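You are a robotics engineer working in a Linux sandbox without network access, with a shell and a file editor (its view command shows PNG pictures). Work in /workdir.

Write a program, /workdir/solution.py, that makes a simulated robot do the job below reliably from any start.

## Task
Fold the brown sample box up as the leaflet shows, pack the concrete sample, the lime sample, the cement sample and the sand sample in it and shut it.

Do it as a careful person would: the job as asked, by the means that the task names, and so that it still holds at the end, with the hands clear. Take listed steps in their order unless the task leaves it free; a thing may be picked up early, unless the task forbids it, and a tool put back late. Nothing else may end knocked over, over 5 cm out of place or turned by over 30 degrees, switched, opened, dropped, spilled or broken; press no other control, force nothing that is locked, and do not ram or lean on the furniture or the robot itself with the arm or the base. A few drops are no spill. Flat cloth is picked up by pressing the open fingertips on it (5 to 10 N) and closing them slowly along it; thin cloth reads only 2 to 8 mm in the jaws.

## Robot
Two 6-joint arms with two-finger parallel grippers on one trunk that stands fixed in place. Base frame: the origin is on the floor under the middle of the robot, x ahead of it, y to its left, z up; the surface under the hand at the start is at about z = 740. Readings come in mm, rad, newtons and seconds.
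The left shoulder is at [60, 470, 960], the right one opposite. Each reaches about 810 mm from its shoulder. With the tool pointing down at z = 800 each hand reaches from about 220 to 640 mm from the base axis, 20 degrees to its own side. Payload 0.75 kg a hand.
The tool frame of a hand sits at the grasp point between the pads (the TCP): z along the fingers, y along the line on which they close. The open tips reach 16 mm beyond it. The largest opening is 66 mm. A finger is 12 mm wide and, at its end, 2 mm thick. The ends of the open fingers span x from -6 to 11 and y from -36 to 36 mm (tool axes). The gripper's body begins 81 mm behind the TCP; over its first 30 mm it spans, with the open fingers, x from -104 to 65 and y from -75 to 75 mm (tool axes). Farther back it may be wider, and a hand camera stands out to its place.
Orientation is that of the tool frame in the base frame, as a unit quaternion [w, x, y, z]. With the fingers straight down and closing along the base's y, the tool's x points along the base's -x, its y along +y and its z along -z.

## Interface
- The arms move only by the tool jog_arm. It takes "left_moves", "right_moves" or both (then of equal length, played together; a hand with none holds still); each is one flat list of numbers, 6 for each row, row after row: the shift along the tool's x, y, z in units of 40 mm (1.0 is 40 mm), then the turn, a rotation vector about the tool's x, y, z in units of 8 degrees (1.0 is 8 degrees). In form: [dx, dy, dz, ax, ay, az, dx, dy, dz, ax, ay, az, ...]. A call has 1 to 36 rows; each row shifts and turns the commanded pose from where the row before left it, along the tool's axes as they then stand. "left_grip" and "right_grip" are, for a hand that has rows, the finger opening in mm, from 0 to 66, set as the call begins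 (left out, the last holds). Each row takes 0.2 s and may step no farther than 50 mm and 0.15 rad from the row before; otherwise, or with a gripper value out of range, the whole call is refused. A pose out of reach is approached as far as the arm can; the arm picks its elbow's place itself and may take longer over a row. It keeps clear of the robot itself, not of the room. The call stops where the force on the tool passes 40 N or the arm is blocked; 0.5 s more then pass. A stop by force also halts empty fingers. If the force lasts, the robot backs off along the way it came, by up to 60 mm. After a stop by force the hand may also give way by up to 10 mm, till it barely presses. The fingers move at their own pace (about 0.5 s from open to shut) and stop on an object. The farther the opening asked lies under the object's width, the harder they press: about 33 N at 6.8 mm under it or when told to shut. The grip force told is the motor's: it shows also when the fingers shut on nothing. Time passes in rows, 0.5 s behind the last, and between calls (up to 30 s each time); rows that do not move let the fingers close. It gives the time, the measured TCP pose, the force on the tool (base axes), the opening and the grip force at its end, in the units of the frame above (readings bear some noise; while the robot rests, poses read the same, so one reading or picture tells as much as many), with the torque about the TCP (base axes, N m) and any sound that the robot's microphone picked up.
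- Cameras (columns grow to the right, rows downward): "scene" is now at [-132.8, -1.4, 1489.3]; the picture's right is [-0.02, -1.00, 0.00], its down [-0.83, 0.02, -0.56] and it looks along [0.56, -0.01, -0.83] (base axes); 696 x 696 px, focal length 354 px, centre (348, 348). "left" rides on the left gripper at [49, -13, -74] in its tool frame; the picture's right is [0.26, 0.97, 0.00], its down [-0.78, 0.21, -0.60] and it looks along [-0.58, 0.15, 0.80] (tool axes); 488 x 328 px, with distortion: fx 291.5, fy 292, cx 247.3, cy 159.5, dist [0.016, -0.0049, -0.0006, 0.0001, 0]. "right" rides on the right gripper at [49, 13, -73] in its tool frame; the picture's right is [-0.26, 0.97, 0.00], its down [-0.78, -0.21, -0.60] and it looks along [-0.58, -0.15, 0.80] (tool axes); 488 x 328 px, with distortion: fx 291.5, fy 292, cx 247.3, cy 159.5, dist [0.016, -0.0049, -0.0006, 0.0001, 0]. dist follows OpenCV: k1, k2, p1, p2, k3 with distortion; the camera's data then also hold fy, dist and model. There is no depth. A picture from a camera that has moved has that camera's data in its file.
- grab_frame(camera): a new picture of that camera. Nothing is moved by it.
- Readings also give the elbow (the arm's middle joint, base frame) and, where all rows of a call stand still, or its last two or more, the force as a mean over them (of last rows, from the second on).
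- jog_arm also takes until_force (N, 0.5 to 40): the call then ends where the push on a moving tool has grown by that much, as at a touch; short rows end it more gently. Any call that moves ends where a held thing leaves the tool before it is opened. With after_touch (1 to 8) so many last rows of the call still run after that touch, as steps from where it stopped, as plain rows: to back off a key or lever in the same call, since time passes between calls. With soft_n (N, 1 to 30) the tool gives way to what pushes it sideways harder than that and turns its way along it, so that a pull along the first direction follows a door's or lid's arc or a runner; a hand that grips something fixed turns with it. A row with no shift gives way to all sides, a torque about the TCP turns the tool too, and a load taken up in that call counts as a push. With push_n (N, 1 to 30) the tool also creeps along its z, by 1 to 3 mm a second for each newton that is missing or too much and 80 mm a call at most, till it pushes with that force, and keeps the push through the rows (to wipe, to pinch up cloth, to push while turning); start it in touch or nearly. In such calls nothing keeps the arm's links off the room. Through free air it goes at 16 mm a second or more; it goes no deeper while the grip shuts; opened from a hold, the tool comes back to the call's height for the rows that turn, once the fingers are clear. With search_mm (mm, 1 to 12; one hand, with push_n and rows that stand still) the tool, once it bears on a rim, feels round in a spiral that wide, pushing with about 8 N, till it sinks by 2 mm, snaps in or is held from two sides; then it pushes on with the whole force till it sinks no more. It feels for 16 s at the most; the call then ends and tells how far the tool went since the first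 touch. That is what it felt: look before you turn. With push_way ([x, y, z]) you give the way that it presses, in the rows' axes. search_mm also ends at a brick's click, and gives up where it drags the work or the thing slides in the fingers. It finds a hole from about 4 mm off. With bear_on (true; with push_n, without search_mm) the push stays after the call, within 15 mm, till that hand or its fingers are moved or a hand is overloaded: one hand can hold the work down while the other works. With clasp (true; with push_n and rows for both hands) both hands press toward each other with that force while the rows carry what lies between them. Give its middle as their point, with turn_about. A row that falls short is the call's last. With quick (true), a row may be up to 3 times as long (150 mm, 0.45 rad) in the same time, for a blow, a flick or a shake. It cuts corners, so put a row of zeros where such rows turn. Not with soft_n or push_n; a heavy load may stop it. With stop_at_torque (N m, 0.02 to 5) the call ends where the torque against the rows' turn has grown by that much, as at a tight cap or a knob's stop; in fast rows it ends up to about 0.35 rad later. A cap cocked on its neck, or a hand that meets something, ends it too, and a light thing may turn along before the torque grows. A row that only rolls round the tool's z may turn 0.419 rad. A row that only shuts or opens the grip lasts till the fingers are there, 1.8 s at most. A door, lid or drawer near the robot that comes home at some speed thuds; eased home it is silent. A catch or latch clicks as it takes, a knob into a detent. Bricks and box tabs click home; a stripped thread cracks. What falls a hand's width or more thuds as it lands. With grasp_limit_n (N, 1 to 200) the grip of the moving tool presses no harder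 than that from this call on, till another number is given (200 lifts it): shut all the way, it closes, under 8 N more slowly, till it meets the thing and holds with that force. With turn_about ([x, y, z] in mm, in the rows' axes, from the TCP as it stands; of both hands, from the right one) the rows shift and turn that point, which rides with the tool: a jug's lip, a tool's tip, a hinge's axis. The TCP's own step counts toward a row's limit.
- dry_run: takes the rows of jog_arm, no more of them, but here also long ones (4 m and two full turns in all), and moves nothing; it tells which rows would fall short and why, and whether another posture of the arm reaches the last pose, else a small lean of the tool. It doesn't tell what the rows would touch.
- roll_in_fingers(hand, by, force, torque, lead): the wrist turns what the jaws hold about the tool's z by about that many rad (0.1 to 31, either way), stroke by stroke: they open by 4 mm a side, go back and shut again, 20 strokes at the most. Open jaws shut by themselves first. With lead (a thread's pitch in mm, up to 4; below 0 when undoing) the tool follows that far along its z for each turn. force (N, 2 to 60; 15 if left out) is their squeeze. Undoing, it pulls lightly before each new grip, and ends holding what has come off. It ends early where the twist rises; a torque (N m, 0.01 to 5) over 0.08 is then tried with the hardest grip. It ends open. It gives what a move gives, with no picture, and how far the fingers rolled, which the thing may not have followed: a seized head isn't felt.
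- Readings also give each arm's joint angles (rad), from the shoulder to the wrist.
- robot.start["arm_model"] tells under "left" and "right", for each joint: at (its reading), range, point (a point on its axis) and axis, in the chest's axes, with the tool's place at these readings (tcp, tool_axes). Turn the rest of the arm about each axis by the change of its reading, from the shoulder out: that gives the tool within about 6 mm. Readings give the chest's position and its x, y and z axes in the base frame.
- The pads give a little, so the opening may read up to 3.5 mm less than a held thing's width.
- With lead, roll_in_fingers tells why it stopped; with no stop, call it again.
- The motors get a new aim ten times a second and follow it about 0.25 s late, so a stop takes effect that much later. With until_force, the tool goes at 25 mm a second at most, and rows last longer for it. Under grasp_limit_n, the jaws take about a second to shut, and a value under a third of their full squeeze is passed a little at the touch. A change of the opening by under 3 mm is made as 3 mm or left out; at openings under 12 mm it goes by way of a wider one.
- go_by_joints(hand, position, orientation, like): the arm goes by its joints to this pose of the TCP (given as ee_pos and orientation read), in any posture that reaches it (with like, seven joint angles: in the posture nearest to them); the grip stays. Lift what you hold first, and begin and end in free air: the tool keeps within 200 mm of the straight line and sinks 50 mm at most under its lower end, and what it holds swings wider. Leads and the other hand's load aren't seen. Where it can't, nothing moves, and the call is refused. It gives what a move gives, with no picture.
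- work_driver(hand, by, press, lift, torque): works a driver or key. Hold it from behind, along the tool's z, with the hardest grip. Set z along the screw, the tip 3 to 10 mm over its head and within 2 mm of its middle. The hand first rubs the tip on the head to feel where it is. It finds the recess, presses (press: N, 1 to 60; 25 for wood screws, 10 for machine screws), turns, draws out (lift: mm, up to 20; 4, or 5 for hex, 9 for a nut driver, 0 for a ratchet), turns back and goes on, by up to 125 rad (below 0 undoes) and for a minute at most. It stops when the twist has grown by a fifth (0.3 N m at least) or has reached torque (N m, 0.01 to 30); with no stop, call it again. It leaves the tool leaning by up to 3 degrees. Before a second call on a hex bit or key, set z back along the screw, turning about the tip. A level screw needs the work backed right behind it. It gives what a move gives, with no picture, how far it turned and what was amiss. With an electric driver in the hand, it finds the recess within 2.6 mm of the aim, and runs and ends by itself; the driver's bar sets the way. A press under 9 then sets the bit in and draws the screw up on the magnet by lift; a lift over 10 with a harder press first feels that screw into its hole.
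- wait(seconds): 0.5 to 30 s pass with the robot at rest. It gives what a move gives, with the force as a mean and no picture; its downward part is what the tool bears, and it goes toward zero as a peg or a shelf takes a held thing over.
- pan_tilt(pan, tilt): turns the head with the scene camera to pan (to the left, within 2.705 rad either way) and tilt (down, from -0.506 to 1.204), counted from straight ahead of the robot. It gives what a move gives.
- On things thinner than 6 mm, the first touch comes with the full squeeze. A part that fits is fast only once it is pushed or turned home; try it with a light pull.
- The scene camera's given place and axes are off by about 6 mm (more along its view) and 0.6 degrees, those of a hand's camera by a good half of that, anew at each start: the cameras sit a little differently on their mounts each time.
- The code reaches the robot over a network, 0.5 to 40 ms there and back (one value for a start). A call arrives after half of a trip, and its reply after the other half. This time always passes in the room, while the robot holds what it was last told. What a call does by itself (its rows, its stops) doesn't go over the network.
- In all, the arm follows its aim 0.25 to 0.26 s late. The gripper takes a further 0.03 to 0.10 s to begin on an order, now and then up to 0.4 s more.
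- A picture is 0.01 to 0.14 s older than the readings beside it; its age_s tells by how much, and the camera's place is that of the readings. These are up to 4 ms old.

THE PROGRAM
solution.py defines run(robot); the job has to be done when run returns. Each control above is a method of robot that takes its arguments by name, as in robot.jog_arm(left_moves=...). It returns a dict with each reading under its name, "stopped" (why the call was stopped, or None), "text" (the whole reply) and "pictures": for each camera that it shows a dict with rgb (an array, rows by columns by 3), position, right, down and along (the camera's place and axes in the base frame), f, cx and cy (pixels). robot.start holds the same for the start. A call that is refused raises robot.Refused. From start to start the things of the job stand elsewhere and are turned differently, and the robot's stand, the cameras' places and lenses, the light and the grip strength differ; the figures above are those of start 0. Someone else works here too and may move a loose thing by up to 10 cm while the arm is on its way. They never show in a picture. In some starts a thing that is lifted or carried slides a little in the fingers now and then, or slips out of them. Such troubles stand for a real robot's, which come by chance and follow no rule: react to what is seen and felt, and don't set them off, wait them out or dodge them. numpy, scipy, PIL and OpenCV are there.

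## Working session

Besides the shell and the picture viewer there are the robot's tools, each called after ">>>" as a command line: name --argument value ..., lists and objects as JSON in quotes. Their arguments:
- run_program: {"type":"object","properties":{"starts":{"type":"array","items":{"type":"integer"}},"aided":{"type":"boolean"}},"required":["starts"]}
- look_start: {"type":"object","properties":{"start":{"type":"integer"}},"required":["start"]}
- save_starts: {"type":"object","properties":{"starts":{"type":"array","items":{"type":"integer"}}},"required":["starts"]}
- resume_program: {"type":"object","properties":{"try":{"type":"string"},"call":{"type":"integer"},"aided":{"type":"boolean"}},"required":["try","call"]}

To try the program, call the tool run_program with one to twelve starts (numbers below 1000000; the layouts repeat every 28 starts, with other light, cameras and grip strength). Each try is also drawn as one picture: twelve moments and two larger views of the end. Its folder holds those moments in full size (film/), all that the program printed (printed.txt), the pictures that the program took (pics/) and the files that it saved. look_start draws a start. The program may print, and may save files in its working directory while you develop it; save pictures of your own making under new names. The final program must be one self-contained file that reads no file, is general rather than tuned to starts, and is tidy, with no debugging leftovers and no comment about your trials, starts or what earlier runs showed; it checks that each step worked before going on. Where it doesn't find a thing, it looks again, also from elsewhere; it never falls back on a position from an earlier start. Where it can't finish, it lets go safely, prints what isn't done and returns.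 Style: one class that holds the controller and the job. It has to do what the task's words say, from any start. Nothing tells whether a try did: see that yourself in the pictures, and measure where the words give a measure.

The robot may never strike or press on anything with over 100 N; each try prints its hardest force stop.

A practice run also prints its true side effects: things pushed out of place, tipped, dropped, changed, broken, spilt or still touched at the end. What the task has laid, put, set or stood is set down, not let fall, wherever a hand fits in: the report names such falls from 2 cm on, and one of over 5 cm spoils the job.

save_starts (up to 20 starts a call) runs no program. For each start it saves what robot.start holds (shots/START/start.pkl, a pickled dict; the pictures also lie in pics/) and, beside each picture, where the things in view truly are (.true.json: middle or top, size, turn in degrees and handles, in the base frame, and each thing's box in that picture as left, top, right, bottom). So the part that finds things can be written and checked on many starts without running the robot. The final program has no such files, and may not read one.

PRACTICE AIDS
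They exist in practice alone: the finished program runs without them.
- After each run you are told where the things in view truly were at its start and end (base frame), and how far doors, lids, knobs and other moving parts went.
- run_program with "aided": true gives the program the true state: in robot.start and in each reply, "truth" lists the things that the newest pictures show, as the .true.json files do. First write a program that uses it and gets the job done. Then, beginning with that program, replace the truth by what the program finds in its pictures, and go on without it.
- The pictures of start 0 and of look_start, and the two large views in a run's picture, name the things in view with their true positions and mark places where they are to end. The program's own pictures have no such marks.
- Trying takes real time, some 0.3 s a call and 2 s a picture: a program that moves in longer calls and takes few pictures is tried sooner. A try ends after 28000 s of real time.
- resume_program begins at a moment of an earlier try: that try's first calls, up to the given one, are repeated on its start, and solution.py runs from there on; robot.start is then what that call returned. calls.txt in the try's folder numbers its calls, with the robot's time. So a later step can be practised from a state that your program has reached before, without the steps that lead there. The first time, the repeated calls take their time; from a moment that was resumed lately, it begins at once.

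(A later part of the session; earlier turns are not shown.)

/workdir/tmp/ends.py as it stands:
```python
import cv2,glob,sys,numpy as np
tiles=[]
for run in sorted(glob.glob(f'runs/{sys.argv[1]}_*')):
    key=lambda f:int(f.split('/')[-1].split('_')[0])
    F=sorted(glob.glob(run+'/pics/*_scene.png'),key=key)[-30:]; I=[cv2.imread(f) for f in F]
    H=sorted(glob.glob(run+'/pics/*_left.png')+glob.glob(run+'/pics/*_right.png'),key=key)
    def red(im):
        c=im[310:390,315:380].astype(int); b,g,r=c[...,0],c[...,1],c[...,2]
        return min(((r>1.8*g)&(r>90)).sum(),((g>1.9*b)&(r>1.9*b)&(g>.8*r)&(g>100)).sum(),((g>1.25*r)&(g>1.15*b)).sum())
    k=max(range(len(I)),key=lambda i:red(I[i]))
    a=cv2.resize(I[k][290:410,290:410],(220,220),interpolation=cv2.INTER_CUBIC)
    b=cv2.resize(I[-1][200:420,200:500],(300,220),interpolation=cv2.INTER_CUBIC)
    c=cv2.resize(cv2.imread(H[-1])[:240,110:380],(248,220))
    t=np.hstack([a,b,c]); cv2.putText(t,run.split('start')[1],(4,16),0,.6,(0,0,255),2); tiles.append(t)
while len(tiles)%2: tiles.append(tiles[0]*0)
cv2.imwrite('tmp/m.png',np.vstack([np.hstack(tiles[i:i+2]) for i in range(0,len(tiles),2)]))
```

View /workdir/tmp/m.png

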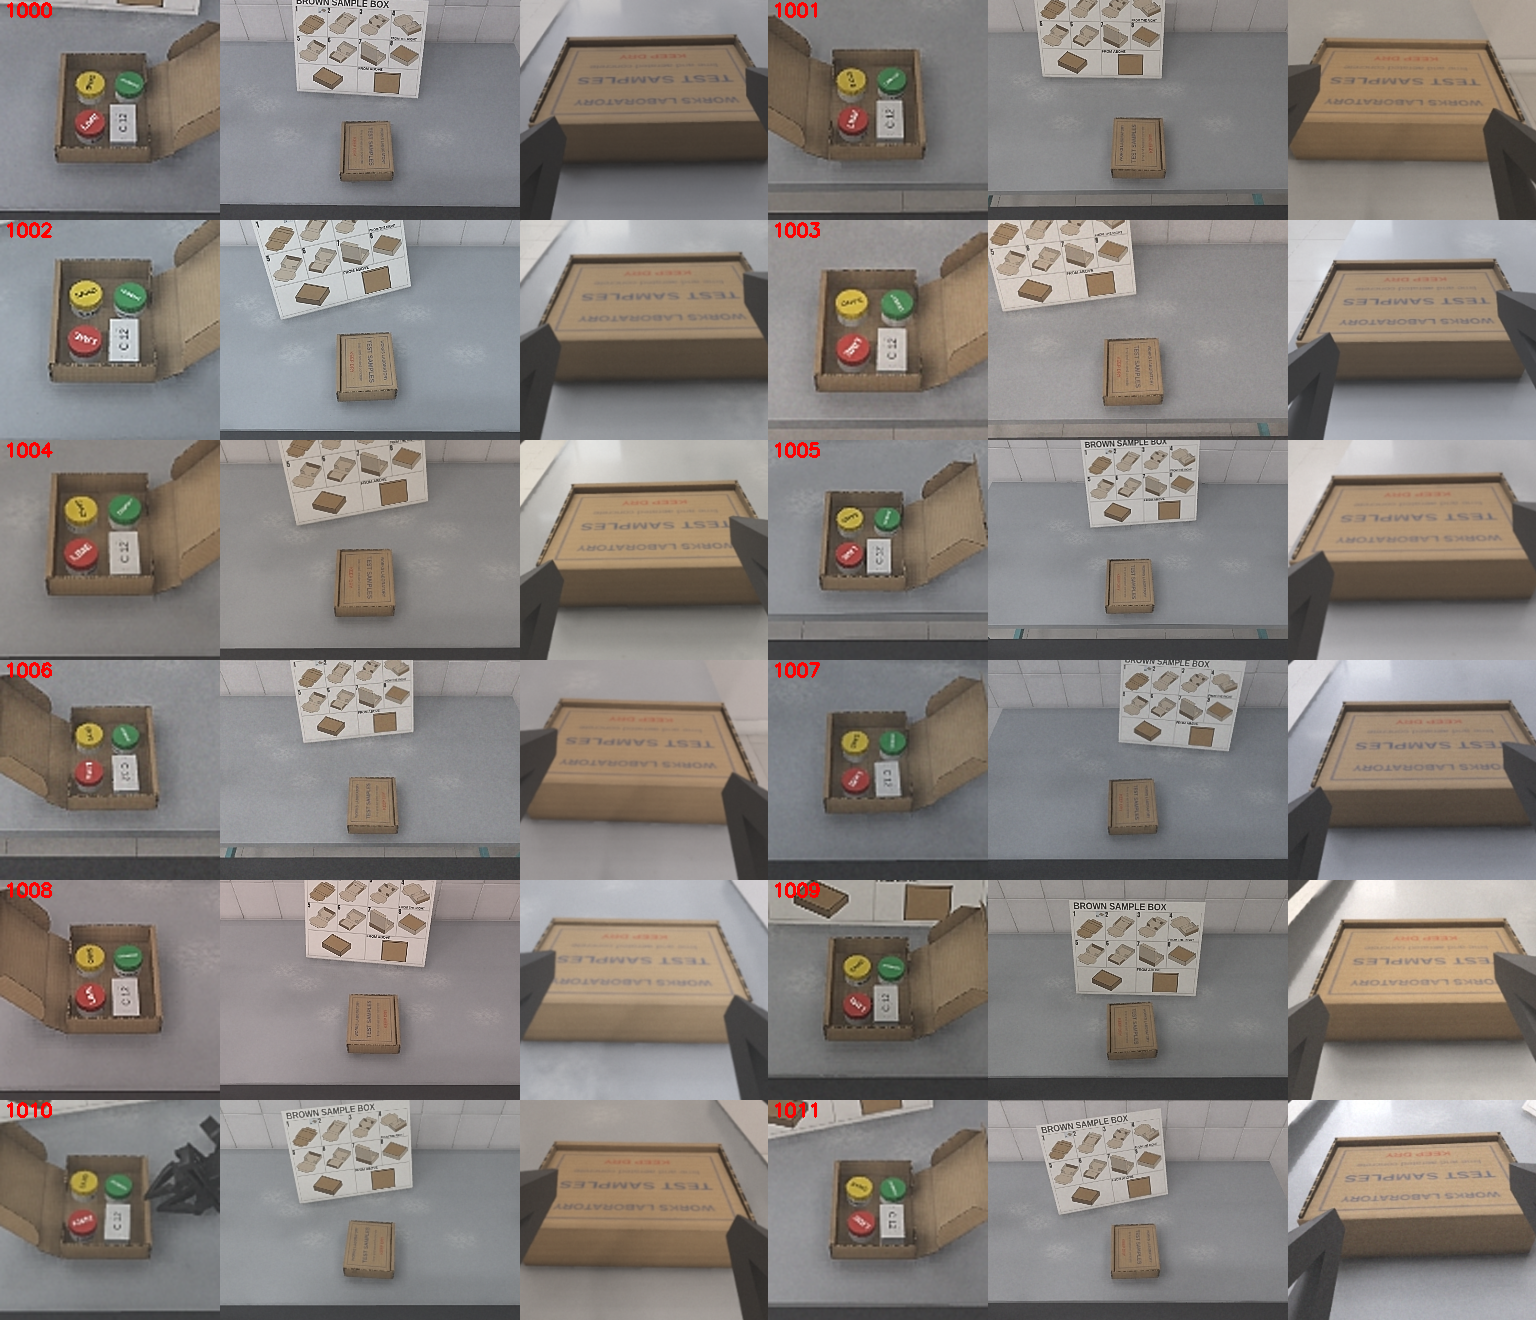

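>>> run_program --starts '[1012,1013,1014,1015,1016,1017,1018,1019,1020,1021,1022,1023]'

```text
start 1012: the program ran to its end; ended at 1467 s after 814 calls; force stops 0; side effects: none; picture: runs/093_start1012/film.png
truly, at the start (base frame, mm): brown sample box middle [364.0, 51.0, 741.0], turned -173.0 degrees; concrete sample middle [325.0, -304.0, 754.0], turned 103.0 degrees; brown sample box inside top [365.0, 49.0, 743.0], turned -173.0 degrees; lime sample middle [300.0, 296.0, 756.0], turned -30.0 degrees; cement sample middle [280.0, -420.0, 756.0], turned 143.0 degrees; sand sample middle [547.0, 325.0, 756.0], turned -169.0 degrees; brown sample box lid middle [388.0, -129.0, 741.0], turned to 0.0 degrees (shut 90.0, open 0.0); brown sample box lid flap middle [399.0, -212.0, 741.0], turned to 0.0 degrees (shut 90.0, open 0.0); brown sample box right lid wing middle [286.0, -145.0, 741.0], turned to 0.0 degrees (shut 90.0, open 0.0); brown sample box left lid wing middle [491.0, -119.0, 741.0], turned to 0.0 degrees (shut 90.0, open 0.0); brown sample box back wall middle [377.0, -42.0, 741.0], turned to -0.0 degrees (shut 90.0, open 0.0); brown sample box wall top middle [349.0, 168.0, 741.0], turned to -0.0 degrees (shut 90.0, open 0.0); brown sample box front wall middle [352.0, 143.0, 741.0], turned to -0.0 degrees (shut 90.0, open 0.0); brown sample box inner wall middle [346.0, 192.0, 741.0], turned to 0.0 degrees (shut 90.0, open 0.0); brown sample box right front ear middle [240.0, 131.0, 741.0], turned to -0.0 degrees (shut 90.0, open 0.0); brown sample box right back ear middle [264.0, -56.0, 741.0], turned to 0.0 degrees (shut 90.0, open 0.0)
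truly, at the end (base frame, mm): brown sample box inside top [404.0, 14.0, 743.0], turned 179.0 degrees; sand sample middle [442.0, 49.0, 759.0], turned 115.0 degrees
truly, parts that move: brown sample box lid turns from 90 (shut) to 0 (open) degrees: 0 at the start, -0.5 to 95.5 on the way, 95.5 at the end; brown sample box lid flap turns from 90 (shut) to 0 (open) degrees: 0 at the start, 0 to 120.3 on the way, 90.2 at the end; brown sample box right lid wing turns from 90 (shut) to 0 (open) degrees: 0 at the start, 0 to 172 on the way, 99.3 at the end; brown sample box left lid wing turns from 90 (shut) to 0 (open) degrees: 0 at the start, 0 to 161.4 on the way, 95.1 at the end; brown sample box back wall turns from 90 (shut) to 0 (open) degrees: -0 at the start, -1 to 90.6 on the way, 87.3 at the end; brown sample box wall top turns from 90 (shut) to 0 (open) degrees: -0 at the start, -0 to 102.9 on the way, 90.9 at the end; brown sample box front wall turns from 90 (shut) to 0 (open) degrees: -0 at the start, -0.1 to 90.8 on the way, 89.3 at the end; brown sample box inner wall turns from 90 (shut) to 0 (open) degrees: 0 at the start, -1.5 to 108.7 on the way, 88.2 at the end
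The box is folded, packed and shut.

start 1013: the program ran to its end; ended at 1478 s after 844 calls; force stops 0; side effects: none; picture: runs/093_start1013/film.png
truly, at the start (base frame, mm): brown sample box middle [423.0, 128.0, 741.0], turned -33.0 degrees; concrete sample middle [335.0, -249.0, 754.0], turned 118.0 degrees; brown sample box inside top [424.0, 129.0, 743.0], turned -33.0 degrees; lime sample middle [375.0, 376.0, 756.0], turned 17.0 degrees; cement sample middle [535.0, -201.0, 756.0], turned 91.0 degrees; sand sample middle [521.0, 430.0, 756.0], turned 110.0 degrees; brown sample box left back ear middle [378.0, 267.0, 741.0], turned to 0.0 degrees (shut 90.0, open 0.0); brown sample box left lid wing middle [436.0, 338.0, 741.0], turned to 0.0 degrees (shut 90.0, open 0.0); brown sample box back wall middle [474.0, 206.0, 741.0], turned to -0.0 degrees (shut 90.0, open 0.0); brown sample box lid middle [521.0, 280.0, 741.0], turned to 0.0 degrees (shut 90.0, open 0.0); brown sample box left side middle [328.0, 189.0, 741.0], turned to 0.0 degrees (shut 90.0, open 0.0); brown sample box lid flap middle [567.0, 350.0, 741.0], turned to 0.0 degrees (shut 90.0, open 0.0); brown sample box right lid wing middle [609.0, 226.0, 741.0], turned to 0.0 degrees (shut 90.0, open 0.0); brown sample box right back ear middle [568.0, 144.0, 741.0], turned to 0.0 degrees (shut 90.0, open 0.0); brown sample box left front ear middle [276.0, 109.0, 741.0], turned to -0.0 degrees (shut 90.0, open 0.0); brown sample box right side middle [518.0, 66.0, 741.0], turned to 0.0 degrees (shut 90.0, open 0.0)
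truly, at the end (base frame, mm): brown sample box middle [395.0, -25.0, 741.0], turned -2.0 degrees; brown sample box inside top [395.0, -23.0, 743.0], turned -2.0 degrees
truly, parts that move: brown sample box left back ear turns from 90 (shut) to 0 (open) degrees: 0 at the start, -15.9 to 158.4 on the way, 90.2 at the end; brown sample box left lid wing turns from 90 (shut) to 0 (open) degrees: 0 at the start, 0 to 172 on the way, 99.1 at the end; brown sample box back wall turns from 90 (shut) to 0 (open) degrees: -0 at the start, -1.5 to 90.6 on the way, 87.3 at the end; brown sample box lid turns from 90 (shut) to 0 (open) degrees: 0 at the start, -0.6 to 95.6 on the way, 95 at the end; brown sample box left side turns from 90 (shut) to 0 (open) degrees: 0 at the start, 0 to 141.6 on the way, 89.7 at the end; brown sample box lid flap turns from 90 (shut) to 0 (open) degrees: 0 at the start, 0 to 124 on the way, 84 at the end; brown sample box right lid wing turns from 90 (shut) to 0 (open) degrees: 0 at the start, 0 to 172 on the way, 100.4 at the end; brown sample box right back ear turns from 90 (shut) to 0 (open) degrees: 0 at the start, -22.9 to 157 on the way, 90.2 at the end
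The box is folded, packed and shut.

start 1014: the program ran to its end; ended at 1452 s after 816 calls; force stops 1, the hardest at 40 N; side effects: none; picture: runs/093_start1014/film.png
truly, at the start (base frame, mm): brown sample box middle [363.0, -75.0, 741.0], turned 172.0 degrees; concrete sample middle [312.0, -466.0, 754.0], turned 45.0 degrees; brown sample box inside top [362.0, -76.0, 743.0], turned 172.0 degrees; lime sample middle [289.0, 154.0, 756.0], turned 85.0 degrees; cement sample middle [613.0, -211.0, 756.0], turned 24.0 degrees; sand sample middle [378.0, 198.0, 756.0], turned 100.0 degrees; brown sample box front wall middle [375.0, 18.0, 741.0], turned to -0.0 degrees (shut 90.0, open 0.0); brown sample box wall top middle [379.0, 42.0, 741.0], turned to -0.0 degrees (shut 90.0, open 0.0); brown sample box inner wall middle [382.0, 67.0, 741.0], turned to 0.0 degrees (shut 90.0, open 0.0); brown sample box right front ear middle [264.0, 35.0, 741.0], turned to -0.0 degrees (shut 90.0, open 0.0); brown sample box left front ear middle [487.0, 5.0, 741.0], turned to -0.0 degrees (shut 90.0, open 0.0); brown sample box right side middle [250.0, -59.0, 741.0], turned to 0.0 degrees (shut 90.0, open 0.0); brown sample box left side middle [475.0, -90.0, 741.0], turned to 0.0 degrees (shut 90.0, open 0.0); brown sample box lid middle [338.0, -254.0, 741.0], turned to 0.0 degrees (shut 90.0, open 0.0); brown sample box back wall middle [350.0, -167.0, 741.0], turned to -0.0 degrees (shut 90.0, open 0.0); brown sample box left lid wing middle [440.0, -271.0, 741.0], turned to 0.0 degrees (shut 90.0, open 0.0)
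truly, at the end (base frame, mm): brown sample box inside top [413.0, 23.0, 743.0], turned -180.0 degrees; sand sample middle [447.0, 56.0, 759.0], turned 56.0 degrees
truly, parts that move: brown sample box front wall turns from 90 (shut) to 0 (open) degrees: -0 at the start, -0.1 to 91.3 on the way, 89.3 at the end; brown sample box wall top turns from 90 (shut) to 0 (open) degrees: -0 at the start, -0 to 98.5 on the way, 91.1 at the end; brown sample box inner wall turns from 90 (shut) to 0 (open) degrees: 0 at the start, -1.5 to 108.7 on the way, 87.9 at the end; brown sample box right front ear turns from 90 (shut) to 0 (open) degrees: -0 at the start, -13 to 152.2 on the way, 89.5 at the end; brown sample box left front ear turns from 90 (shut) to 0 (open) degrees: -0 at the start, -17.7 to 151.9 on the way, 89.5 at the end; brown sample box right side turns from 90 (shut) to 0 (open) degrees: 0 at the start, 0 to 140.6 on the way, 90.1 at the end; brown sample box left side turns from 90 (shut) to 0 (open) degrees: 0 at the start, 0 to 142.2 on the way, 90.3 at the end; brown sample box lid turns from 90 (shut) to 0 (open) degrees: 0 at the start, -0.5 to 95.5 on the way, 95.4 at the end
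The box is folded, packed and shut.

start 1015: the program ran to its end; ended at 1320 s after 727 calls; force stops 0; side effects: none; picture: runs/093_start1015/film.png
truly, at the start (base frame, mm): brown sample box middle [355.0, 76.0, 741.0], turned 167.0 degrees; concrete sample middle [539.0, -294.0, 754.0], turned -37.0 degrees; brown sample box inside top [354.0, 74.0, 743.0], turned 167.0 degrees; lime sample middle [311.0, 394.0, 756.0], turned 93.0 degrees; cement sample middle [340.0, -278.0, 756.0], turned 48.0 degrees; sand sample middle [409.0, 290.0, 756.0], turned -110.0 degrees; brown sample box left lid wing middle [413.0, -127.0, 741.0], turned to 0.0 degrees (shut 90.0, open 0.0); brown sample box lid middle [314.0, -100.0, 741.0], turned to 0.0 degrees (shut 90.0, open 0.0); brown sample box lid flap middle [295.0, -182.0, 741.0], turned to 0.0 degrees (shut 90.0, open 0.0); brown sample box left back ear middle [444.0, -40.0, 741.0], turned to 0.0 degrees (shut 90.0, open 0.0); brown sample box back wall middle [334.0, -15.0, 741.0], turned to -0.0 degrees (shut 90.0, open 0.0); brown sample box right lid wing middle [212.0, -80.0, 741.0], turned to 0.0 degrees (shut 90.0, open 0.0); brown sample box left side middle [465.0, 50.0, 741.0], turned to 0.0 degrees (shut 90.0, open 0.0); brown sample box right back ear middle [224.0, 12.0, 741.0], turned to 0.0 degrees (shut 90.0, open 0.0); brown sample box inner wall middle [387.0, 215.0, 741.0], turned to 0.0 degrees (shut 90.0, open 0.0); brown sample box wall top middle [382.0, 191.0, 741.0], turned to -0.0 degrees (shut 90.0, open 0.0)
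truly, at the end (base frame, mm): brown sample box inside top [396.0, 13.0, 743.0], turned -179.0 degrees; sand sample middle [431.0, 38.0, 759.0], turned -168.0 degrees
truly, parts that move: brown sample box left lid wing turns from 90 (shut) to 0 (open) degrees: 0 at the start, 0 to 160.4 on the way, 94.7 at the end; brown sample box lid turns from 90 (shut) to 0 (open) degrees: 0 at the start, -0.3 to 95.6 on the way, 95.5 at the end; brown sample box lid flap turns from 90 (shut) to 0 (open) degrees: 0 at the start, 0 to 123.4 on the way, 83.7 at the end; brown sample box left back ear turns from 90 (shut) to 0 (open) degrees: 0 at the start, -11.9 to 162 on the way, 90.8 at the end; brown sample box back wall turns from 90 (shut) to 0 (open) degrees: -0 at the start, -1.1 to 90.6 on the way, 87.3 at the end; brown sample box right lid wing turns from 90 (shut) to 0 (open) degrees: 0 at the start, 0 to 172 on the way, 97 at the end; brown sample box left side turns from 90 (shut) to 0 (open) degrees: 0 at the start, 0 to 140.1 on the way, 89.7 at the end; brown sample box right back ear turns from 90 (shut) to 0 (open) degrees: 0 at the start, -9.4 to 159.7 on the way, 90.9 at the end
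The box is folded, packed and shut.

start 1016: the program ran to its end; ended at 1373 s after 750 calls; force stops 0; side effects: none; picture: runs/093_start1016/film.png
truly, at the start (base frame, mm): brown sample box middle [391.0, -14.0, 741.0], turned -153.0 degrees; concrete sample middle [355.0, -334.0, 754.0], turned -129.0 degrees; brown sample box inside top [392.0, -16.0, 743.0], turned -153.0 degrees; lime sample middle [519.0, 252.0, 756.0], turned -145.0 degrees; cement sample middle [306.0, -427.0, 756.0], turned -164.0 degrees; sand sample middle [370.0, 287.0, 756.0], turned 167.0 degrees; brown sample box right back ear middle [333.0, -149.0, 741.0], turned to 0.0 degrees (shut 90.0, open 0.0); brown sample box right front ear middle [247.0, 18.0, 741.0], turned to -0.0 degrees (shut 90.0, open 0.0); brown sample box wall top middle [336.0, 91.0, 741.0], turned to -0.0 degrees (shut 90.0, open 0.0); brown sample box inner wall middle [325.0, 112.0, 741.0], turned to 0.0 degrees (shut 90.0, open 0.0); brown sample box front wall middle [348.0, 68.0, 741.0], turned to -0.0 degrees (shut 90.0, open 0.0); brown sample box right lid wing middle [384.0, -225.0, 741.0], turned to 0.0 degrees (shut 90.0, open 0.0); brown sample box right side middle [290.0, -66.0, 741.0], turned to 0.0 degrees (shut 90.0, open 0.0); brown sample box back wall middle [434.0, -97.0, 741.0], turned to -0.0 degrees (shut 90.0, open 0.0); brown sample box lid middle [474.0, -175.0, 741.0], turned to 0.0 degrees (shut 90.0, open 0.0); brown sample box left front ear middle [447.0, 122.0, 741.0], turned to -0.0 degrees (shut 90.0, open 0.0)
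truly, at the end (base frame, mm): brown sample box inside top [399.0, 11.0, 743.0], turned -179.0 degrees; sand sample middle [433.0, 39.0, 759.0], turned 66.0 degrees
truly, parts that move: brown sample box right back ear turns from 90 (shut) to 0 (open) degrees: 0 at the start, -8.8 to 160.1 on the way, 90.7 at the end; brown sample box right front ear turns from 90 (shut) to 0 (open) degrees: -0 at the start, -8.8 to 152.7 on the way, 89.5 at the end; brown sample box wall top turns from 90 (shut) to 0 (open) degrees: -0 at the start, -0 to 101.7 on the way, 91 at the end; brown sample box inner wall turns from 90 (shut) to 0 (open) degrees: 0 at the start, -1.5 to 109.7 on the way, 88 at the end; brown sample box front wall turns from 90 (shut) to 0 (open) degrees: -0 at the start, -0.1 to 92 on the way, 89.3 at the end; brown sample box right lid wing turns from 90 (shut) to 0 (open) degrees: 0 at the start, 0 to 172 on the way, 99.4 at the end; brown sample box right side turns from 90 (shut) to 0 (open) degrees: 0 at the start, 0 to 138.6 on the way, 91.2 at the end; brown sample box back wall turns from 90 (shut) to 0 (open) degrees: -0 at the start, -0.2 to 90.6 on the way, 87.3 at the end
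The box is folded, packed and shut.

start 1017: the program ran to its end; ended at 1582 s after 885 calls; force stops 0; side effects: none; picture: runs/093_start1017/film.png
truly, at the start (base frame, mm): brown sample box middle [432.0, 173.0, 741.0], turned -8.0 degrees; concrete sample middle [396.0, -290.0, 754.0], turned 147.0 degrees; brown sample box inside top [432.0, 175.0, 743.0], turned -8.0 degrees; lime sample middle [328.0, 555.0, 756.0], turned -99.0 degrees; cement sample middle [358.0, -118.0, 756.0], turned 172.0 degrees; sand sample middle [333.0, 440.0, 756.0], turned -50.0 degrees; brown sample box left front ear middle [307.0, 93.0, 741.0], turned to -0.0 degrees (shut 90.0, open 0.0); brown sample box inner wall middle [413.0, 31.0, 741.0], turned to 0.0 degrees (shut 90.0, open 0.0); brown sample box wall top middle [416.0, 56.0, 741.0], turned to -0.0 degrees (shut 90.0, open 0.0); brown sample box front wall middle [419.0, 80.0, 741.0], turned to -0.0 degrees (shut 90.0, open 0.0); brown sample box left side middle [319.0, 188.0, 741.0], turned to 0.0 degrees (shut 90.0, open 0.0); brown sample box lid middle [455.0, 353.0, 741.0], turned to 0.0 degrees (shut 90.0, open 0.0); brown sample box lid flap middle [466.0, 435.0, 741.0], turned to 0.0 degrees (shut 90.0, open 0.0); brown sample box left lid wing middle [354.0, 369.0, 741.0], turned to 0.0 degrees (shut 90.0, open 0.0); brown sample box right front ear middle [531.0, 64.0, 741.0], turned to -0.0 degrees (shut 90.0, open 0.0); brown sample box right lid wing middle [558.0, 342.0, 741.0], turned to 0.0 degrees (shut 90.0, open 0.0)
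truly, at the end (base frame, mm): brown sample box middle [399.0, -11.0, 741.0], turned -1.0 degrees; brown sample box inside top [399.0, -10.0, 743.0], turned -1.0 degrees
truly, parts that move: brown sample box left front ear turns from 90 (shut) to 0 (open) degrees: -0 at the start, -18.4 to 148.5 on the way, 89.5 at the end; brown sample box inner wall turns from 90 (shut) to 0 (open) degrees: 0 at the start, -1.5 to 109.5 on the way, 89.4 at the end; brown sample box wall top turns from 90 (shut) to 0 (open) degrees: -0 at the start, -0.5 to 98.4 on the way, 89.7 at the end; brown sample box front wall turns from 90 (shut) to 0 (open) degrees: -0 at the start, -0.1 to 91.3 on the way, 89.3 at the end; brown sample box left side turns from 90 (shut) to 0 (open) degrees: 0 at the start, 0 to 142.4 on the way, 91 at the end; brown sample box lid turns from 90 (shut) to 0 (open) degrees: 0 at the start, -0.4 to 95.4 on the way, 95.1 at the end; brown sample box lid flap turns from 90 (shut) to 0 (open) degrees: 0 at the start, 0 to 116.7 on the way, 83.7 at the end; brown sample box left lid wing turns from 90 (shut) to 0 (open) degrees: 0 at the start, 0 to 172 on the way, 99.7 at the end
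The box is folded, packed and shut.

start 1018: the program ran to its end; ended at 1435 s after 800 calls; force stops 0; side effects: none; picture: runs/093_start1018/film.png
truly, at the start (base frame, mm): brown sample box middle [484.0, 172.0, 741.0], turned -180.0 degrees; concrete sample middle [530.0, -211.0, 754.0], turned 83.0 degrees; brown sample box inside top [484.0, 170.0, 743.0], turned -180.0 degrees; lime sample middle [413.0, 432.0, 756.0], turned 112.0 degrees; cement sample middle [611.0, -129.0, 756.0], turned 55.0 degrees; sand sample middle [585.0, 422.0, 756.0], turned -130.0 degrees; brown sample box right lid wing middle [382.0, -13.0, 741.0], turned to 0.0 degrees (shut 90.0, open 0.0); brown sample box right front ear middle [370.0, 266.0, 741.0], turned to -0.0 degrees (shut 90.0, open 0.0); brown sample box lid flap middle [486.0, -93.0, 741.0], turned to 0.0 degrees (shut 90.0, open 0.0); brown sample box inner wall middle [483.0, 314.0, 741.0], turned to 0.0 degrees (shut 90.0, open 0.0); brown sample box wall top middle [483.0, 290.0, 741.0], turned to -0.0 degrees (shut 90.0, open 0.0); brown sample box lid middle [485.0, -10.0, 741.0], turned to 0.0 degrees (shut 90.0, open 0.0); brown sample box right back ear middle [372.0, 78.0, 741.0], turned to 0.0 degrees (shut 90.0, open 0.0); brown sample box front wall middle [483.0, 265.0, 741.0], turned to -0.0 degrees (shut 90.0, open 0.0); brown sample box right side middle [371.0, 171.0, 741.0], turned to 0.0 degrees (shut 90.0, open 0.0); brown sample box back wall middle [485.0, 78.0, 741.0], turned to -0.0 degrees (shut 90.0, open 0.0)
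truly, at the end (base frame, mm): brown sample box inside top [397.0, 10.0, 743.0], turned -179.0 degrees; sand sample middle [434.0, 35.0, 759.0], turned 139.0 degrees
truly, parts that move: brown sample box right lid wing turns from 90 (shut) to 0 (open) degrees: 0 at the start, 0 to 172 on the way, 99.7 at the end; brown sample box right front ear turns from 90 (shut) to 0 (open) degrees: -0 at the start, -19.6 to 149.9 on the way, 89.5 at the end; brown sample box lid flap turns from 90 (shut) to 0 (open) degrees: 0 at the start, 0 to 119.3 on the way, 84.1 at the end; brown sample box inner wall turns from 90 (shut) to 0 (open) degrees: 0 at the start, -1.5 to 108.3 on the way, 86.8 at the end; brown sample box wall top turns from 90 (shut) to 0 (open) degrees: -0 at the start, -0 to 104.2 on the way, 92.3 at the end; brown sample box lid turns from 90 (shut) to 0 (open) degrees: 0 at the start, -0.4 to 95.4 on the way, 95.4 at the end; brown sample box right back ear turns from 90 (shut) to 0 (open) degrees: 0 at the start, -19.5 to 159.3 on the way, 91.1 at the end; brown sample box front wall turns from 90 (shut) to 0 (open) degrees: -0 at the start, -0.1 to 91.3 on the way, 89.3 at the end
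The box is folded, packed and shut.

start 1019: the program ran to its end; ended at 1347 s after 737 calls; force stops 0; side effects: none; picture: runs/093_start1019/film.png
truly, at the start (base frame, mm): brown sample box middle [394.0, 95.0, 741.0], turned 167.0 degrees; concrete sample middle [322.0, -376.0, 754.0], turned -167.0 degrees; brown sample box inside top [394.0, 94.0, 743.0], turned 167.0 degrees; lime sample middle [371.0, 324.0, 756.0], turned -96.0 degrees; cement sample middle [420.0, -233.0, 756.0], turned -8.0 degrees; sand sample middle [346.0, 477.0, 756.0], turned 179.0 degrees; brown sample box inner wall middle [426.0, 234.0, 741.0], turned to 0.0 degrees (shut 90.0, open 0.0); brown sample box wall top middle [421.0, 210.0, 741.0], turned to -0.0 degrees (shut 90.0, open 0.0); brown sample box front wall middle [415.0, 186.0, 741.0], turned to -0.0 degrees (shut 90.0, open 0.0); brown sample box left front ear middle [526.0, 163.0, 741.0], turned to -0.0 degrees (shut 90.0, open 0.0); brown sample box right front ear middle [306.0, 214.0, 741.0], turned to -0.0 degrees (shut 90.0, open 0.0); brown sample box right lid wing middle [253.0, -61.0, 741.0], turned to 0.0 degrees (shut 90.0, open 0.0); brown sample box lid middle [354.0, -81.0, 741.0], turned to 0.0 degrees (shut 90.0, open 0.0); brown sample box lid flap middle [335.0, -163.0, 741.0], turned to 0.0 degrees (shut 90.0, open 0.0); brown sample box right back ear middle [264.0, 30.0, 741.0], turned to 0.0 degrees (shut 90.0, open 0.0); brown sample box back wall middle [373.0, 4.0, 741.0], turned to -0.0 degrees (shut 90.0, open 0.0)
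truly, at the end (base frame, mm): brown sample box inside top [397.0, 10.0, 743.0], turned 180.0 degrees; sand sample middle [435.0, 40.0, 759.0], turned 88.0 degrees
truly, parts that move: brown sample box inner wall turns from 90 (shut) to 0 (open) degrees: 0 at the start, -1.5 to 109.1 on the way, 89.4 at the end; brown sample box wall top turns from 90 (shut) to 0 (open) degrees: -0 at the start, -0 to 100.2 on the way, 89.6 at the end; brown sample box front wall turns from 90 (shut) to 0 (open) degrees: -0 at the start, -0 to 91.6 on the way, 89.3 at the end; brown sample box left front ear turns from 90 (shut) to 0 (open) degrees: -0 at the start, -9.3 to 147.6 on the way, 89.5 at the end; brown sample box right front ear turns from 90 (shut) to 0 (open) degrees: -0 at the start, -18.5 to 150.5 on the way, 89.5 at the end; brown sample box right lid wing turns from 90 (shut) to 0 (open) degrees: 0 at the start, 0 to 172 on the way, 99.4 at the end; brown sample box lid turns from 90 (shut) to 0 (open) degrees: 0 at the start, -0.4 to 94.6 on the way, 94.6 at the end; brown sample box lid flap turns from 90 (shut) to 0 (open) degrees: 0 at the start, 0 to 116.3 on the way, 90 at the end
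The box is folded, packed and shut.

start 1020: the program ran to its end; ended at 1471 s after 812 calls; force stops 0; side effects: none; picture: runs/093_start1020/film.png
truly, at the start (base frame, mm): brown sample box middle [408.0, -104.0, 741.0], turned 178.0 degrees; concrete sample middle [473.0, -511.0, 754.0], turned 153.0 degrees; brown sample box inside top [408.0, -106.0, 743.0], turned 178.0 degrees; lime sample middle [469.0, 197.0, 756.0], turned 67.0 degrees; cement sample middle [297.0, -450.0, 756.0], turned -178.0 degrees; sand sample middle [478.0, 324.0, 756.0], turned 80.0 degrees; brown sample box lid middle [403.0, -285.0, 741.0], turned to 0.0 degrees (shut 90.0, open 0.0); brown sample box right lid wing middle [300.0, -285.0, 741.0], turned to 0.0 degrees (shut 90.0, open 0.0); brown sample box back wall middle [405.0, -197.0, 741.0], turned to -0.0 degrees (shut 90.0, open 0.0); brown sample box lid flap middle [400.0, -369.0, 741.0], turned to 0.0 degrees (shut 90.0, open 0.0); brown sample box right back ear middle [292.0, -193.0, 741.0], turned to 0.0 degrees (shut 90.0, open 0.0); brown sample box left lid wing middle [506.0, -291.0, 741.0], turned to 0.0 degrees (shut 90.0, open 0.0); brown sample box left back ear middle [518.0, -200.0, 741.0], turned to 0.0 degrees (shut 90.0, open 0.0); brown sample box right side middle [295.0, -101.0, 741.0], turned to 0.0 degrees (shut 90.0, open 0.0); brown sample box right front ear middle [298.0, -5.0, 741.0], turned to -0.0 degrees (shut 90.0, open 0.0); brown sample box wall top middle [412.0, 14.0, 741.0], turned to -0.0 degrees (shut 90.0, open 0.0)
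truly, at the end (base frame, mm): brown sample box inside top [401.0, 15.0, 743.0], turned -180.0 degrees; sand sample middle [432.0, 47.0, 759.0], turned -10.0 degrees
truly, parts that move: brown sample box lid turns from 90 (shut) to 0 (open) degrees: 0 at the start, -0.4 to 95.4 on the way, 95.4 at the end; brown sample box right lid wing turns from 90 (shut) to 0 (open) degrees: 0 at the start, 0 to 172 on the way, 99.6 at the end; brown sample box back wall turns from 90 (shut) to 0 (open) degrees: -0 at the start, -1.5 to 90.6 on the way, 87.3 at the end; brown sample box lid flap turns from 90 (shut) to 0 (open) degrees: 0 at the start, 0 to 123.6 on the way, 84.2 at the end; brown sample box right back ear turns from 90 (shut) to 0 (open) degrees: 0 at the start, -17.1 to 159.9 on the way, 89.3 at the end; brown sample box left lid wing turns from 90 (shut) to 0 (open) degrees: 0 at the start, 0 to 167.1 on the way, 96.9 at the end; brown sample box left back ear turns from 90 (shut) to 0 (open) degrees: 0 at the start, -27 to 158.4 on the way, 90.2 at the end; brown sample box right side turns from 90 (shut) to 0 (open) degrees: 0 at the start, 0 to 142 on the way, 90.9 at the end
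The box is folded, packed and shut.

start 1021: the program ran to its end; ended at 1329 s after 715 calls; force stops 0; side effects: none; picture: runs/093_start1021/film.png
truly, at the start (base frame, mm): brown sample box middle [459.0, 122.0, 741.0], turned 180.0 degrees; concrete sample middle [623.0, -381.0, 754.0], turned 55.0 degrees; brown sample box inside top [459.0, 120.0, 743.0], turned 180.0 degrees; lime sample middle [533.0, 450.0, 756.0], turned 155.0 degrees; cement sample middle [445.0, -344.0, 756.0], turned -9.0 degrees; sand sample middle [581.0, 326.0, 756.0], turned 11.0 degrees; brown sample box inner wall middle [459.0, 264.0, 741.0], turned to 0.0 degrees (shut 90.0, open 0.0); brown sample box wall top middle [459.0, 240.0, 741.0], turned to -0.0 degrees (shut 90.0, open 0.0); brown sample box front wall middle [459.0, 215.0, 741.0], turned to -0.0 degrees (shut 90.0, open 0.0); brown sample box right lid wing middle [356.0, -62.0, 741.0], turned to 0.0 degrees (shut 90.0, open 0.0); brown sample box right front ear middle [346.0, 217.0, 741.0], turned to -0.0 degrees (shut 90.0, open 0.0); brown sample box left front ear middle [572.0, 217.0, 741.0], turned to -0.0 degrees (shut 90.0, open 0.0); brown sample box right back ear middle [346.0, 29.0, 741.0], turned to 0.0 degrees (shut 90.0, open 0.0); brown sample box lid middle [459.0, -60.0, 741.0], turned to 0.0 degrees (shut 90.0, open 0.0); brown sample box lid flap middle [459.0, -143.0, 741.0], turned to 0.0 degrees (shut 90.0, open 0.0); brown sample box back wall middle [459.0, 28.0, 741.0], turned to -0.0 degrees (shut 90.0, open 0.0)
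truly, at the end (base frame, mm): brown sample box inside top [408.0, 9.0, 743.0], turned -179.0 degrees; sand sample middle [448.0, 33.0, 759.0], turned -65.0 degrees
truly, parts that move: brown sample box inner wall turns from 90 (shut) to 0 (open) degrees: 0 at the start, -1.5 to 110.4 on the way, 85.5 at the end; brown sample box wall top turns from 90 (shut) to 0 (open) degrees: -0 at the start, -0 to 102.7 on the way, 93.6 at the end; brown sample box front wall turns from 90 (shut) to 0 (open) degrees: -0 at the start, -0.1 to 91.3 on the way, 89.3 at the end; brown sample box right lid wing turns from 90 (shut) to 0 (open) degrees: 0 at the start, -0.1 to 172 on the way, 99.1 at the end; brown sample box right front ear turns from 90 (shut) to 0 (open) degrees: -0 at the start, -13.9 to 151.2 on the way, 89.6 at the end; brown sample box left front ear turns from 90 (shut) to 0 (open) degrees: -0 at the start, -14.6 to 150.5 on the way, 89.6 at the end; brown sample box right back ear turns from 90 (shut) to 0 (open) degrees: 0 at the start, -13.9 to 157.7 on the way, 89.8 at the end; brown sample box lid turns from 90 (shut) to 0 (open) degrees: 0 at the start, -0.4 to 95.6 on the way, 95.5 at the end
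The box is folded, packed and shut.

start 1022: the program ran to its end; ended at 1403 s after 776 calls; force stops 0; side effects: none; picture: runs/093_start1022/film.png
truly, at the start (base frame, mm): brown sample box middle [445.0, -70.0, 741.0], turned 14.0 degrees; concrete sample middle [350.0, -514.0, 754.0], turned -168.0 degrees; brown sample box inside top [445.0, -68.0, 743.0], turned 14.0 degrees; lime sample middle [336.0, 358.0, 756.0], turned 8.0 degrees; cement sample middle [480.0, -326.0, 756.0], turned -1.0 degrees; sand sample middle [596.0, 219.0, 756.0], turned 125.0 degrees; brown sample box left lid wing middle [301.0, 84.0, 741.0], turned to 0.0 degrees (shut 90.0, open 0.0); brown sample box lid middle [402.0, 106.0, 741.0], turned to 0.0 degrees (shut 90.0, open 0.0); brown sample box left back ear middle [313.0, -7.0, 741.0], turned to 0.0 degrees (shut 90.0, open 0.0); brown sample box back wall middle [423.0, 21.0, 741.0], turned to -0.0 degrees (shut 90.0, open 0.0); brown sample box lid flap middle [382.0, 187.0, 741.0], turned to 0.0 degrees (shut 90.0, open 0.0); brown sample box right lid wing middle [502.0, 133.0, 741.0], turned to 0.0 degrees (shut 90.0, open 0.0); brown sample box left side middle [335.0, -97.0, 741.0], turned to 0.0 degrees (shut 90.0, open 0.0); brown sample box left front ear middle [358.0, -189.0, 741.0], turned to -0.0 degrees (shut 90.0, open 0.0); brown sample box right back ear middle [533.0, 47.0, 741.0], turned to 0.0 degrees (shut 90.0, open 0.0); brown sample box front wall middle [467.0, -161.0, 741.0], turned to -0.0 degrees (shut 90.0, open 0.0)
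truly, at the end (base frame, mm): brown sample box middle [404.0, -22.0, 741.0], turned -2.0 degrees; brown sample box inside top [404.0, -21.0, 743.0], turned -2.0 degrees
truly, parts that move: brown sample box left lid wing turns from 90 (shut) to 0 (open) degrees: 0 at the start, 0 to 172 on the way, 99.4 at the end; brown sample box lid turns from 90 (shut) to 0 (open) degrees: 0 at the start, -0.4 to 95.5 on the way, 94.6 at the end; brown sample box left back ear turns from 90 (shut) to 0 (open) degrees: 0 at the start, -23 to 159.4 on the way, 88.2 at the end; brown sample box back wall turns from 90 (shut) to 0 (open) degrees: -0 at the start, -0.2 to 90.6 on the way, 87.2 at the end; brown sample box lid flap turns from 90 (shut) to 0 (open) degrees: 0 at the start, 0 to 115.2 on the way, 84 at the end; brown sample box right lid wing turns from 90 (shut) to 0 (open) degrees: 0 at the start, 0 to 172 on the way, 98.3 at the end; brown sample box left side turns from 90 (shut) to 0 (open) degrees: 0 at the start, 0 to 144.1 on the way, 91.5 at the end; brown sample box left front ear turns from 90 (shut) to 0 (open) degrees: -0 at the start, -23 to 148.9 on the way, 89.5 at the end
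The box is folded, packed and shut.

start 1023: the program ran to its end; ended at 1420 s after 786 calls; force stops 0; side effects: none; picture: runs/093_start1023/film.png
truly, at the start (base frame, mm): brown sample box middle [460.0, 58.0, 741.0], turned 16.0 degrees; concrete sample middle [336.0, -124.0, 754.0], turned -60.0 degrees; brown sample box inside top [459.0, 59.0, 743.0], turned 16.0 degrees; lime sample middle [346.0, 393.0, 756.0], turned -82.0 degrees; cement sample middle [402.0, -260.0, 756.0], turned 153.0 degrees; sand sample middle [559.0, 471.0, 756.0], turned 25.0 degrees; brown sample box left front ear middle [378.0, -65.0, 741.0], turned to -0.0 degrees (shut 90.0, open 0.0); brown sample box left side middle [351.0, 26.0, 741.0], turned to 0.0 degrees (shut 90.0, open 0.0); brown sample box lid middle [409.0, 232.0, 741.0], turned to 0.0 degrees (shut 90.0, open 0.0); brown sample box left lid wing middle [309.0, 205.0, 741.0], turned to 0.0 degrees (shut 90.0, open 0.0); brown sample box lid flap middle [385.0, 312.0, 741.0], turned to 0.0 degrees (shut 90.0, open 0.0); brown sample box front wall middle [486.0, -32.0, 741.0], turned to -0.0 degrees (shut 90.0, open 0.0); brown sample box back wall middle [433.0, 147.0, 741.0], turned to -0.0 degrees (shut 90.0, open 0.0); brown sample box wall top middle [493.0, -56.0, 741.0], turned to -0.0 degrees (shut 90.0, open 0.0); brown sample box left back ear middle [325.0, 115.0, 741.0], turned to 0.0 degrees (shut 90.0, open 0.0); brown sample box inner wall middle [500.0, -79.0, 741.0], turned to 0.0 degrees (shut 90.0, open 0.0)
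truly, at the end (base frame, mm): brown sample box middle [403.0, -16.0, 741.0], turned 0.0 degrees; brown sample box inside top [403.0, -14.0, 743.0], turned 0.0 degrees
truly, parts that move: brown sample box left front ear turns from 90 (shut) to 0 (open) degrees: -0 at the start, -23.7 to 142.9 on the way, 89.5 at the end; brown sample box left side turns from 90 (shut) to 0 (open) degrees: 0 at the start, 0 to 144.4 on the way, 91.4 at the end; brown sample box lid turns from 90 (shut) to 0 (open) degrees: 0 at the start, -0.5 to 95.6 on the way, 95.5 at the end; brown sample box left lid wing turns from 90 (shut) to 0 (open) degrees: 0 at the start, 0 to 172 on the way, 99.6 at the end; brown sample box lid flap turns from 90 (shut) to 0 (open) degrees: 0 at the start, 0 to 111.2 on the way, 83.9 at the end; brown sample box front wall turns from 90 (shut) to 0 (open) degrees: -0 at the start, -0.1 to 90.9 on the way, 89.3 at the end; brown sample box back wall turns from 90 (shut) to 0 (open) degrees: -0 at the start, -1.3 to 90.6 on the way, 87.3 at the end; brown sample box wall top turns from 90 (shut) to 0 (open) degrees: -0 at the start, -0.3 to 98.6 on the way, 91.2 at the end
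The box is folded, packed and shut.
```

```bash
cd /workdir && python3 tmp/ends.py 093; for r in runs/093_*; do echo -n "${r:14}: $(grep -c go_by $r/calls.txt) | "; done; echo; grep -n -i "stop\|force" runs/093_start1014/calls.txt | head; grep -n go_by runs/093_start1014/calls.txt runs/092_start1009/calls.txt
```

```text
1012: 2 | 1013: 4 | 1014: 6 | 1015: 2 | 1016: 2 | 1017: 6 | 1018: 4 | 1019: 2 | 1020: 4 | 1021: 0 | 1022: 4 | 1023: 2 | 
runs/093_start1014/calls.txt:430:430 828.9 s go_by_joints
runs/093_start1014/calls.txt:431:431 829.6 s go_by_joints
runs/093_start1014/calls.txt:698:698 1267.8 s go_by_joints
runs/093_start1014/calls.txt:699:699 1268.5 s go_by_joints
runs/093_start1014/calls.txt:794:794 1394.4 s go_by_joints
runs/093_start1014/calls.txt:795:795 1395.2 s go_by_joints
runs/092_start1009/calls.txt:436:436 835.0 s go_by_joints
runs/092_start1009/calls.txt:437:437 835.8 s go_by_joints
runs/092_start1009/calls.txt:745:745 1322.9 s go_by_joints
runs/092_start1009/calls.txt:746:746 1323.6 s go_by_joints
```

View /workdir/tmp/m.png

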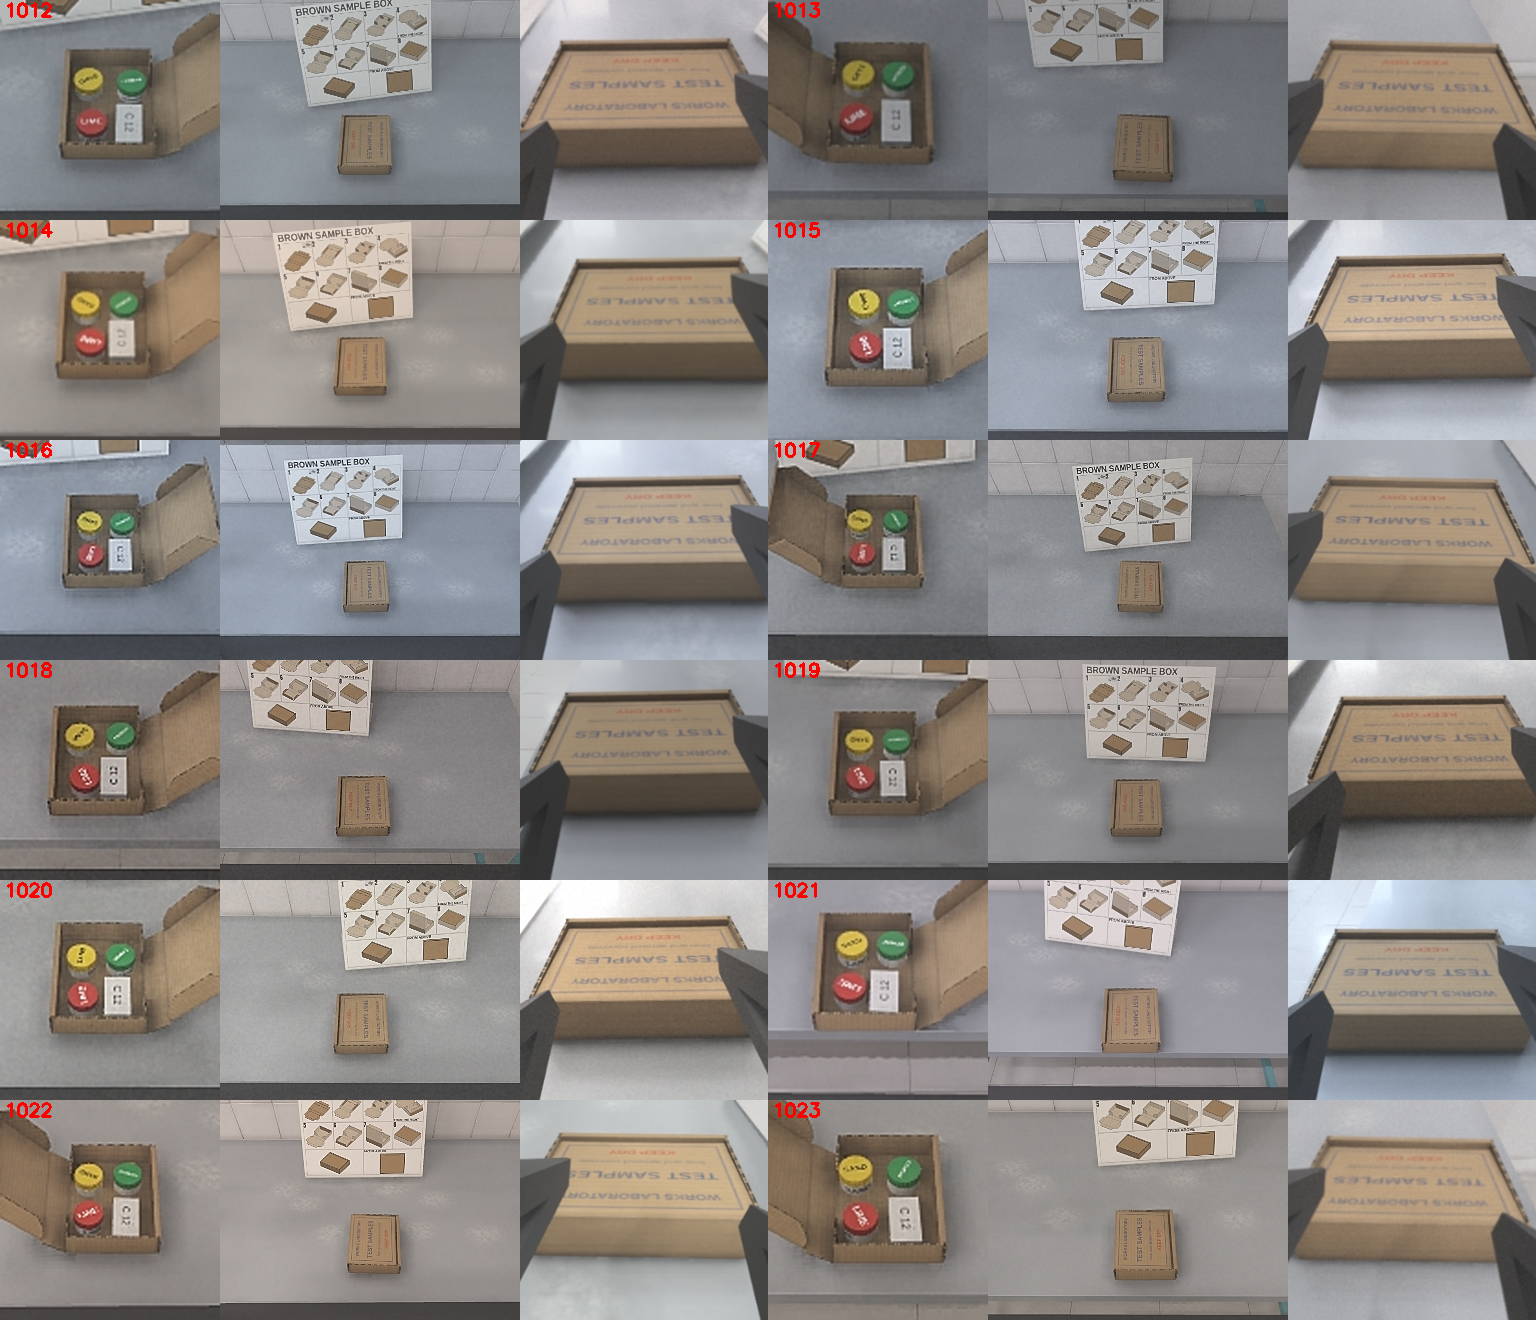

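```bash
cd /workdir && cmp solution.py tmp/final_v1.py && echo same && wc -l solution.py && grep -n "open(\|pickle\|truth\|imwrite\|\.save(" solution.py | head
```

```text
same
1933 solution.py
```

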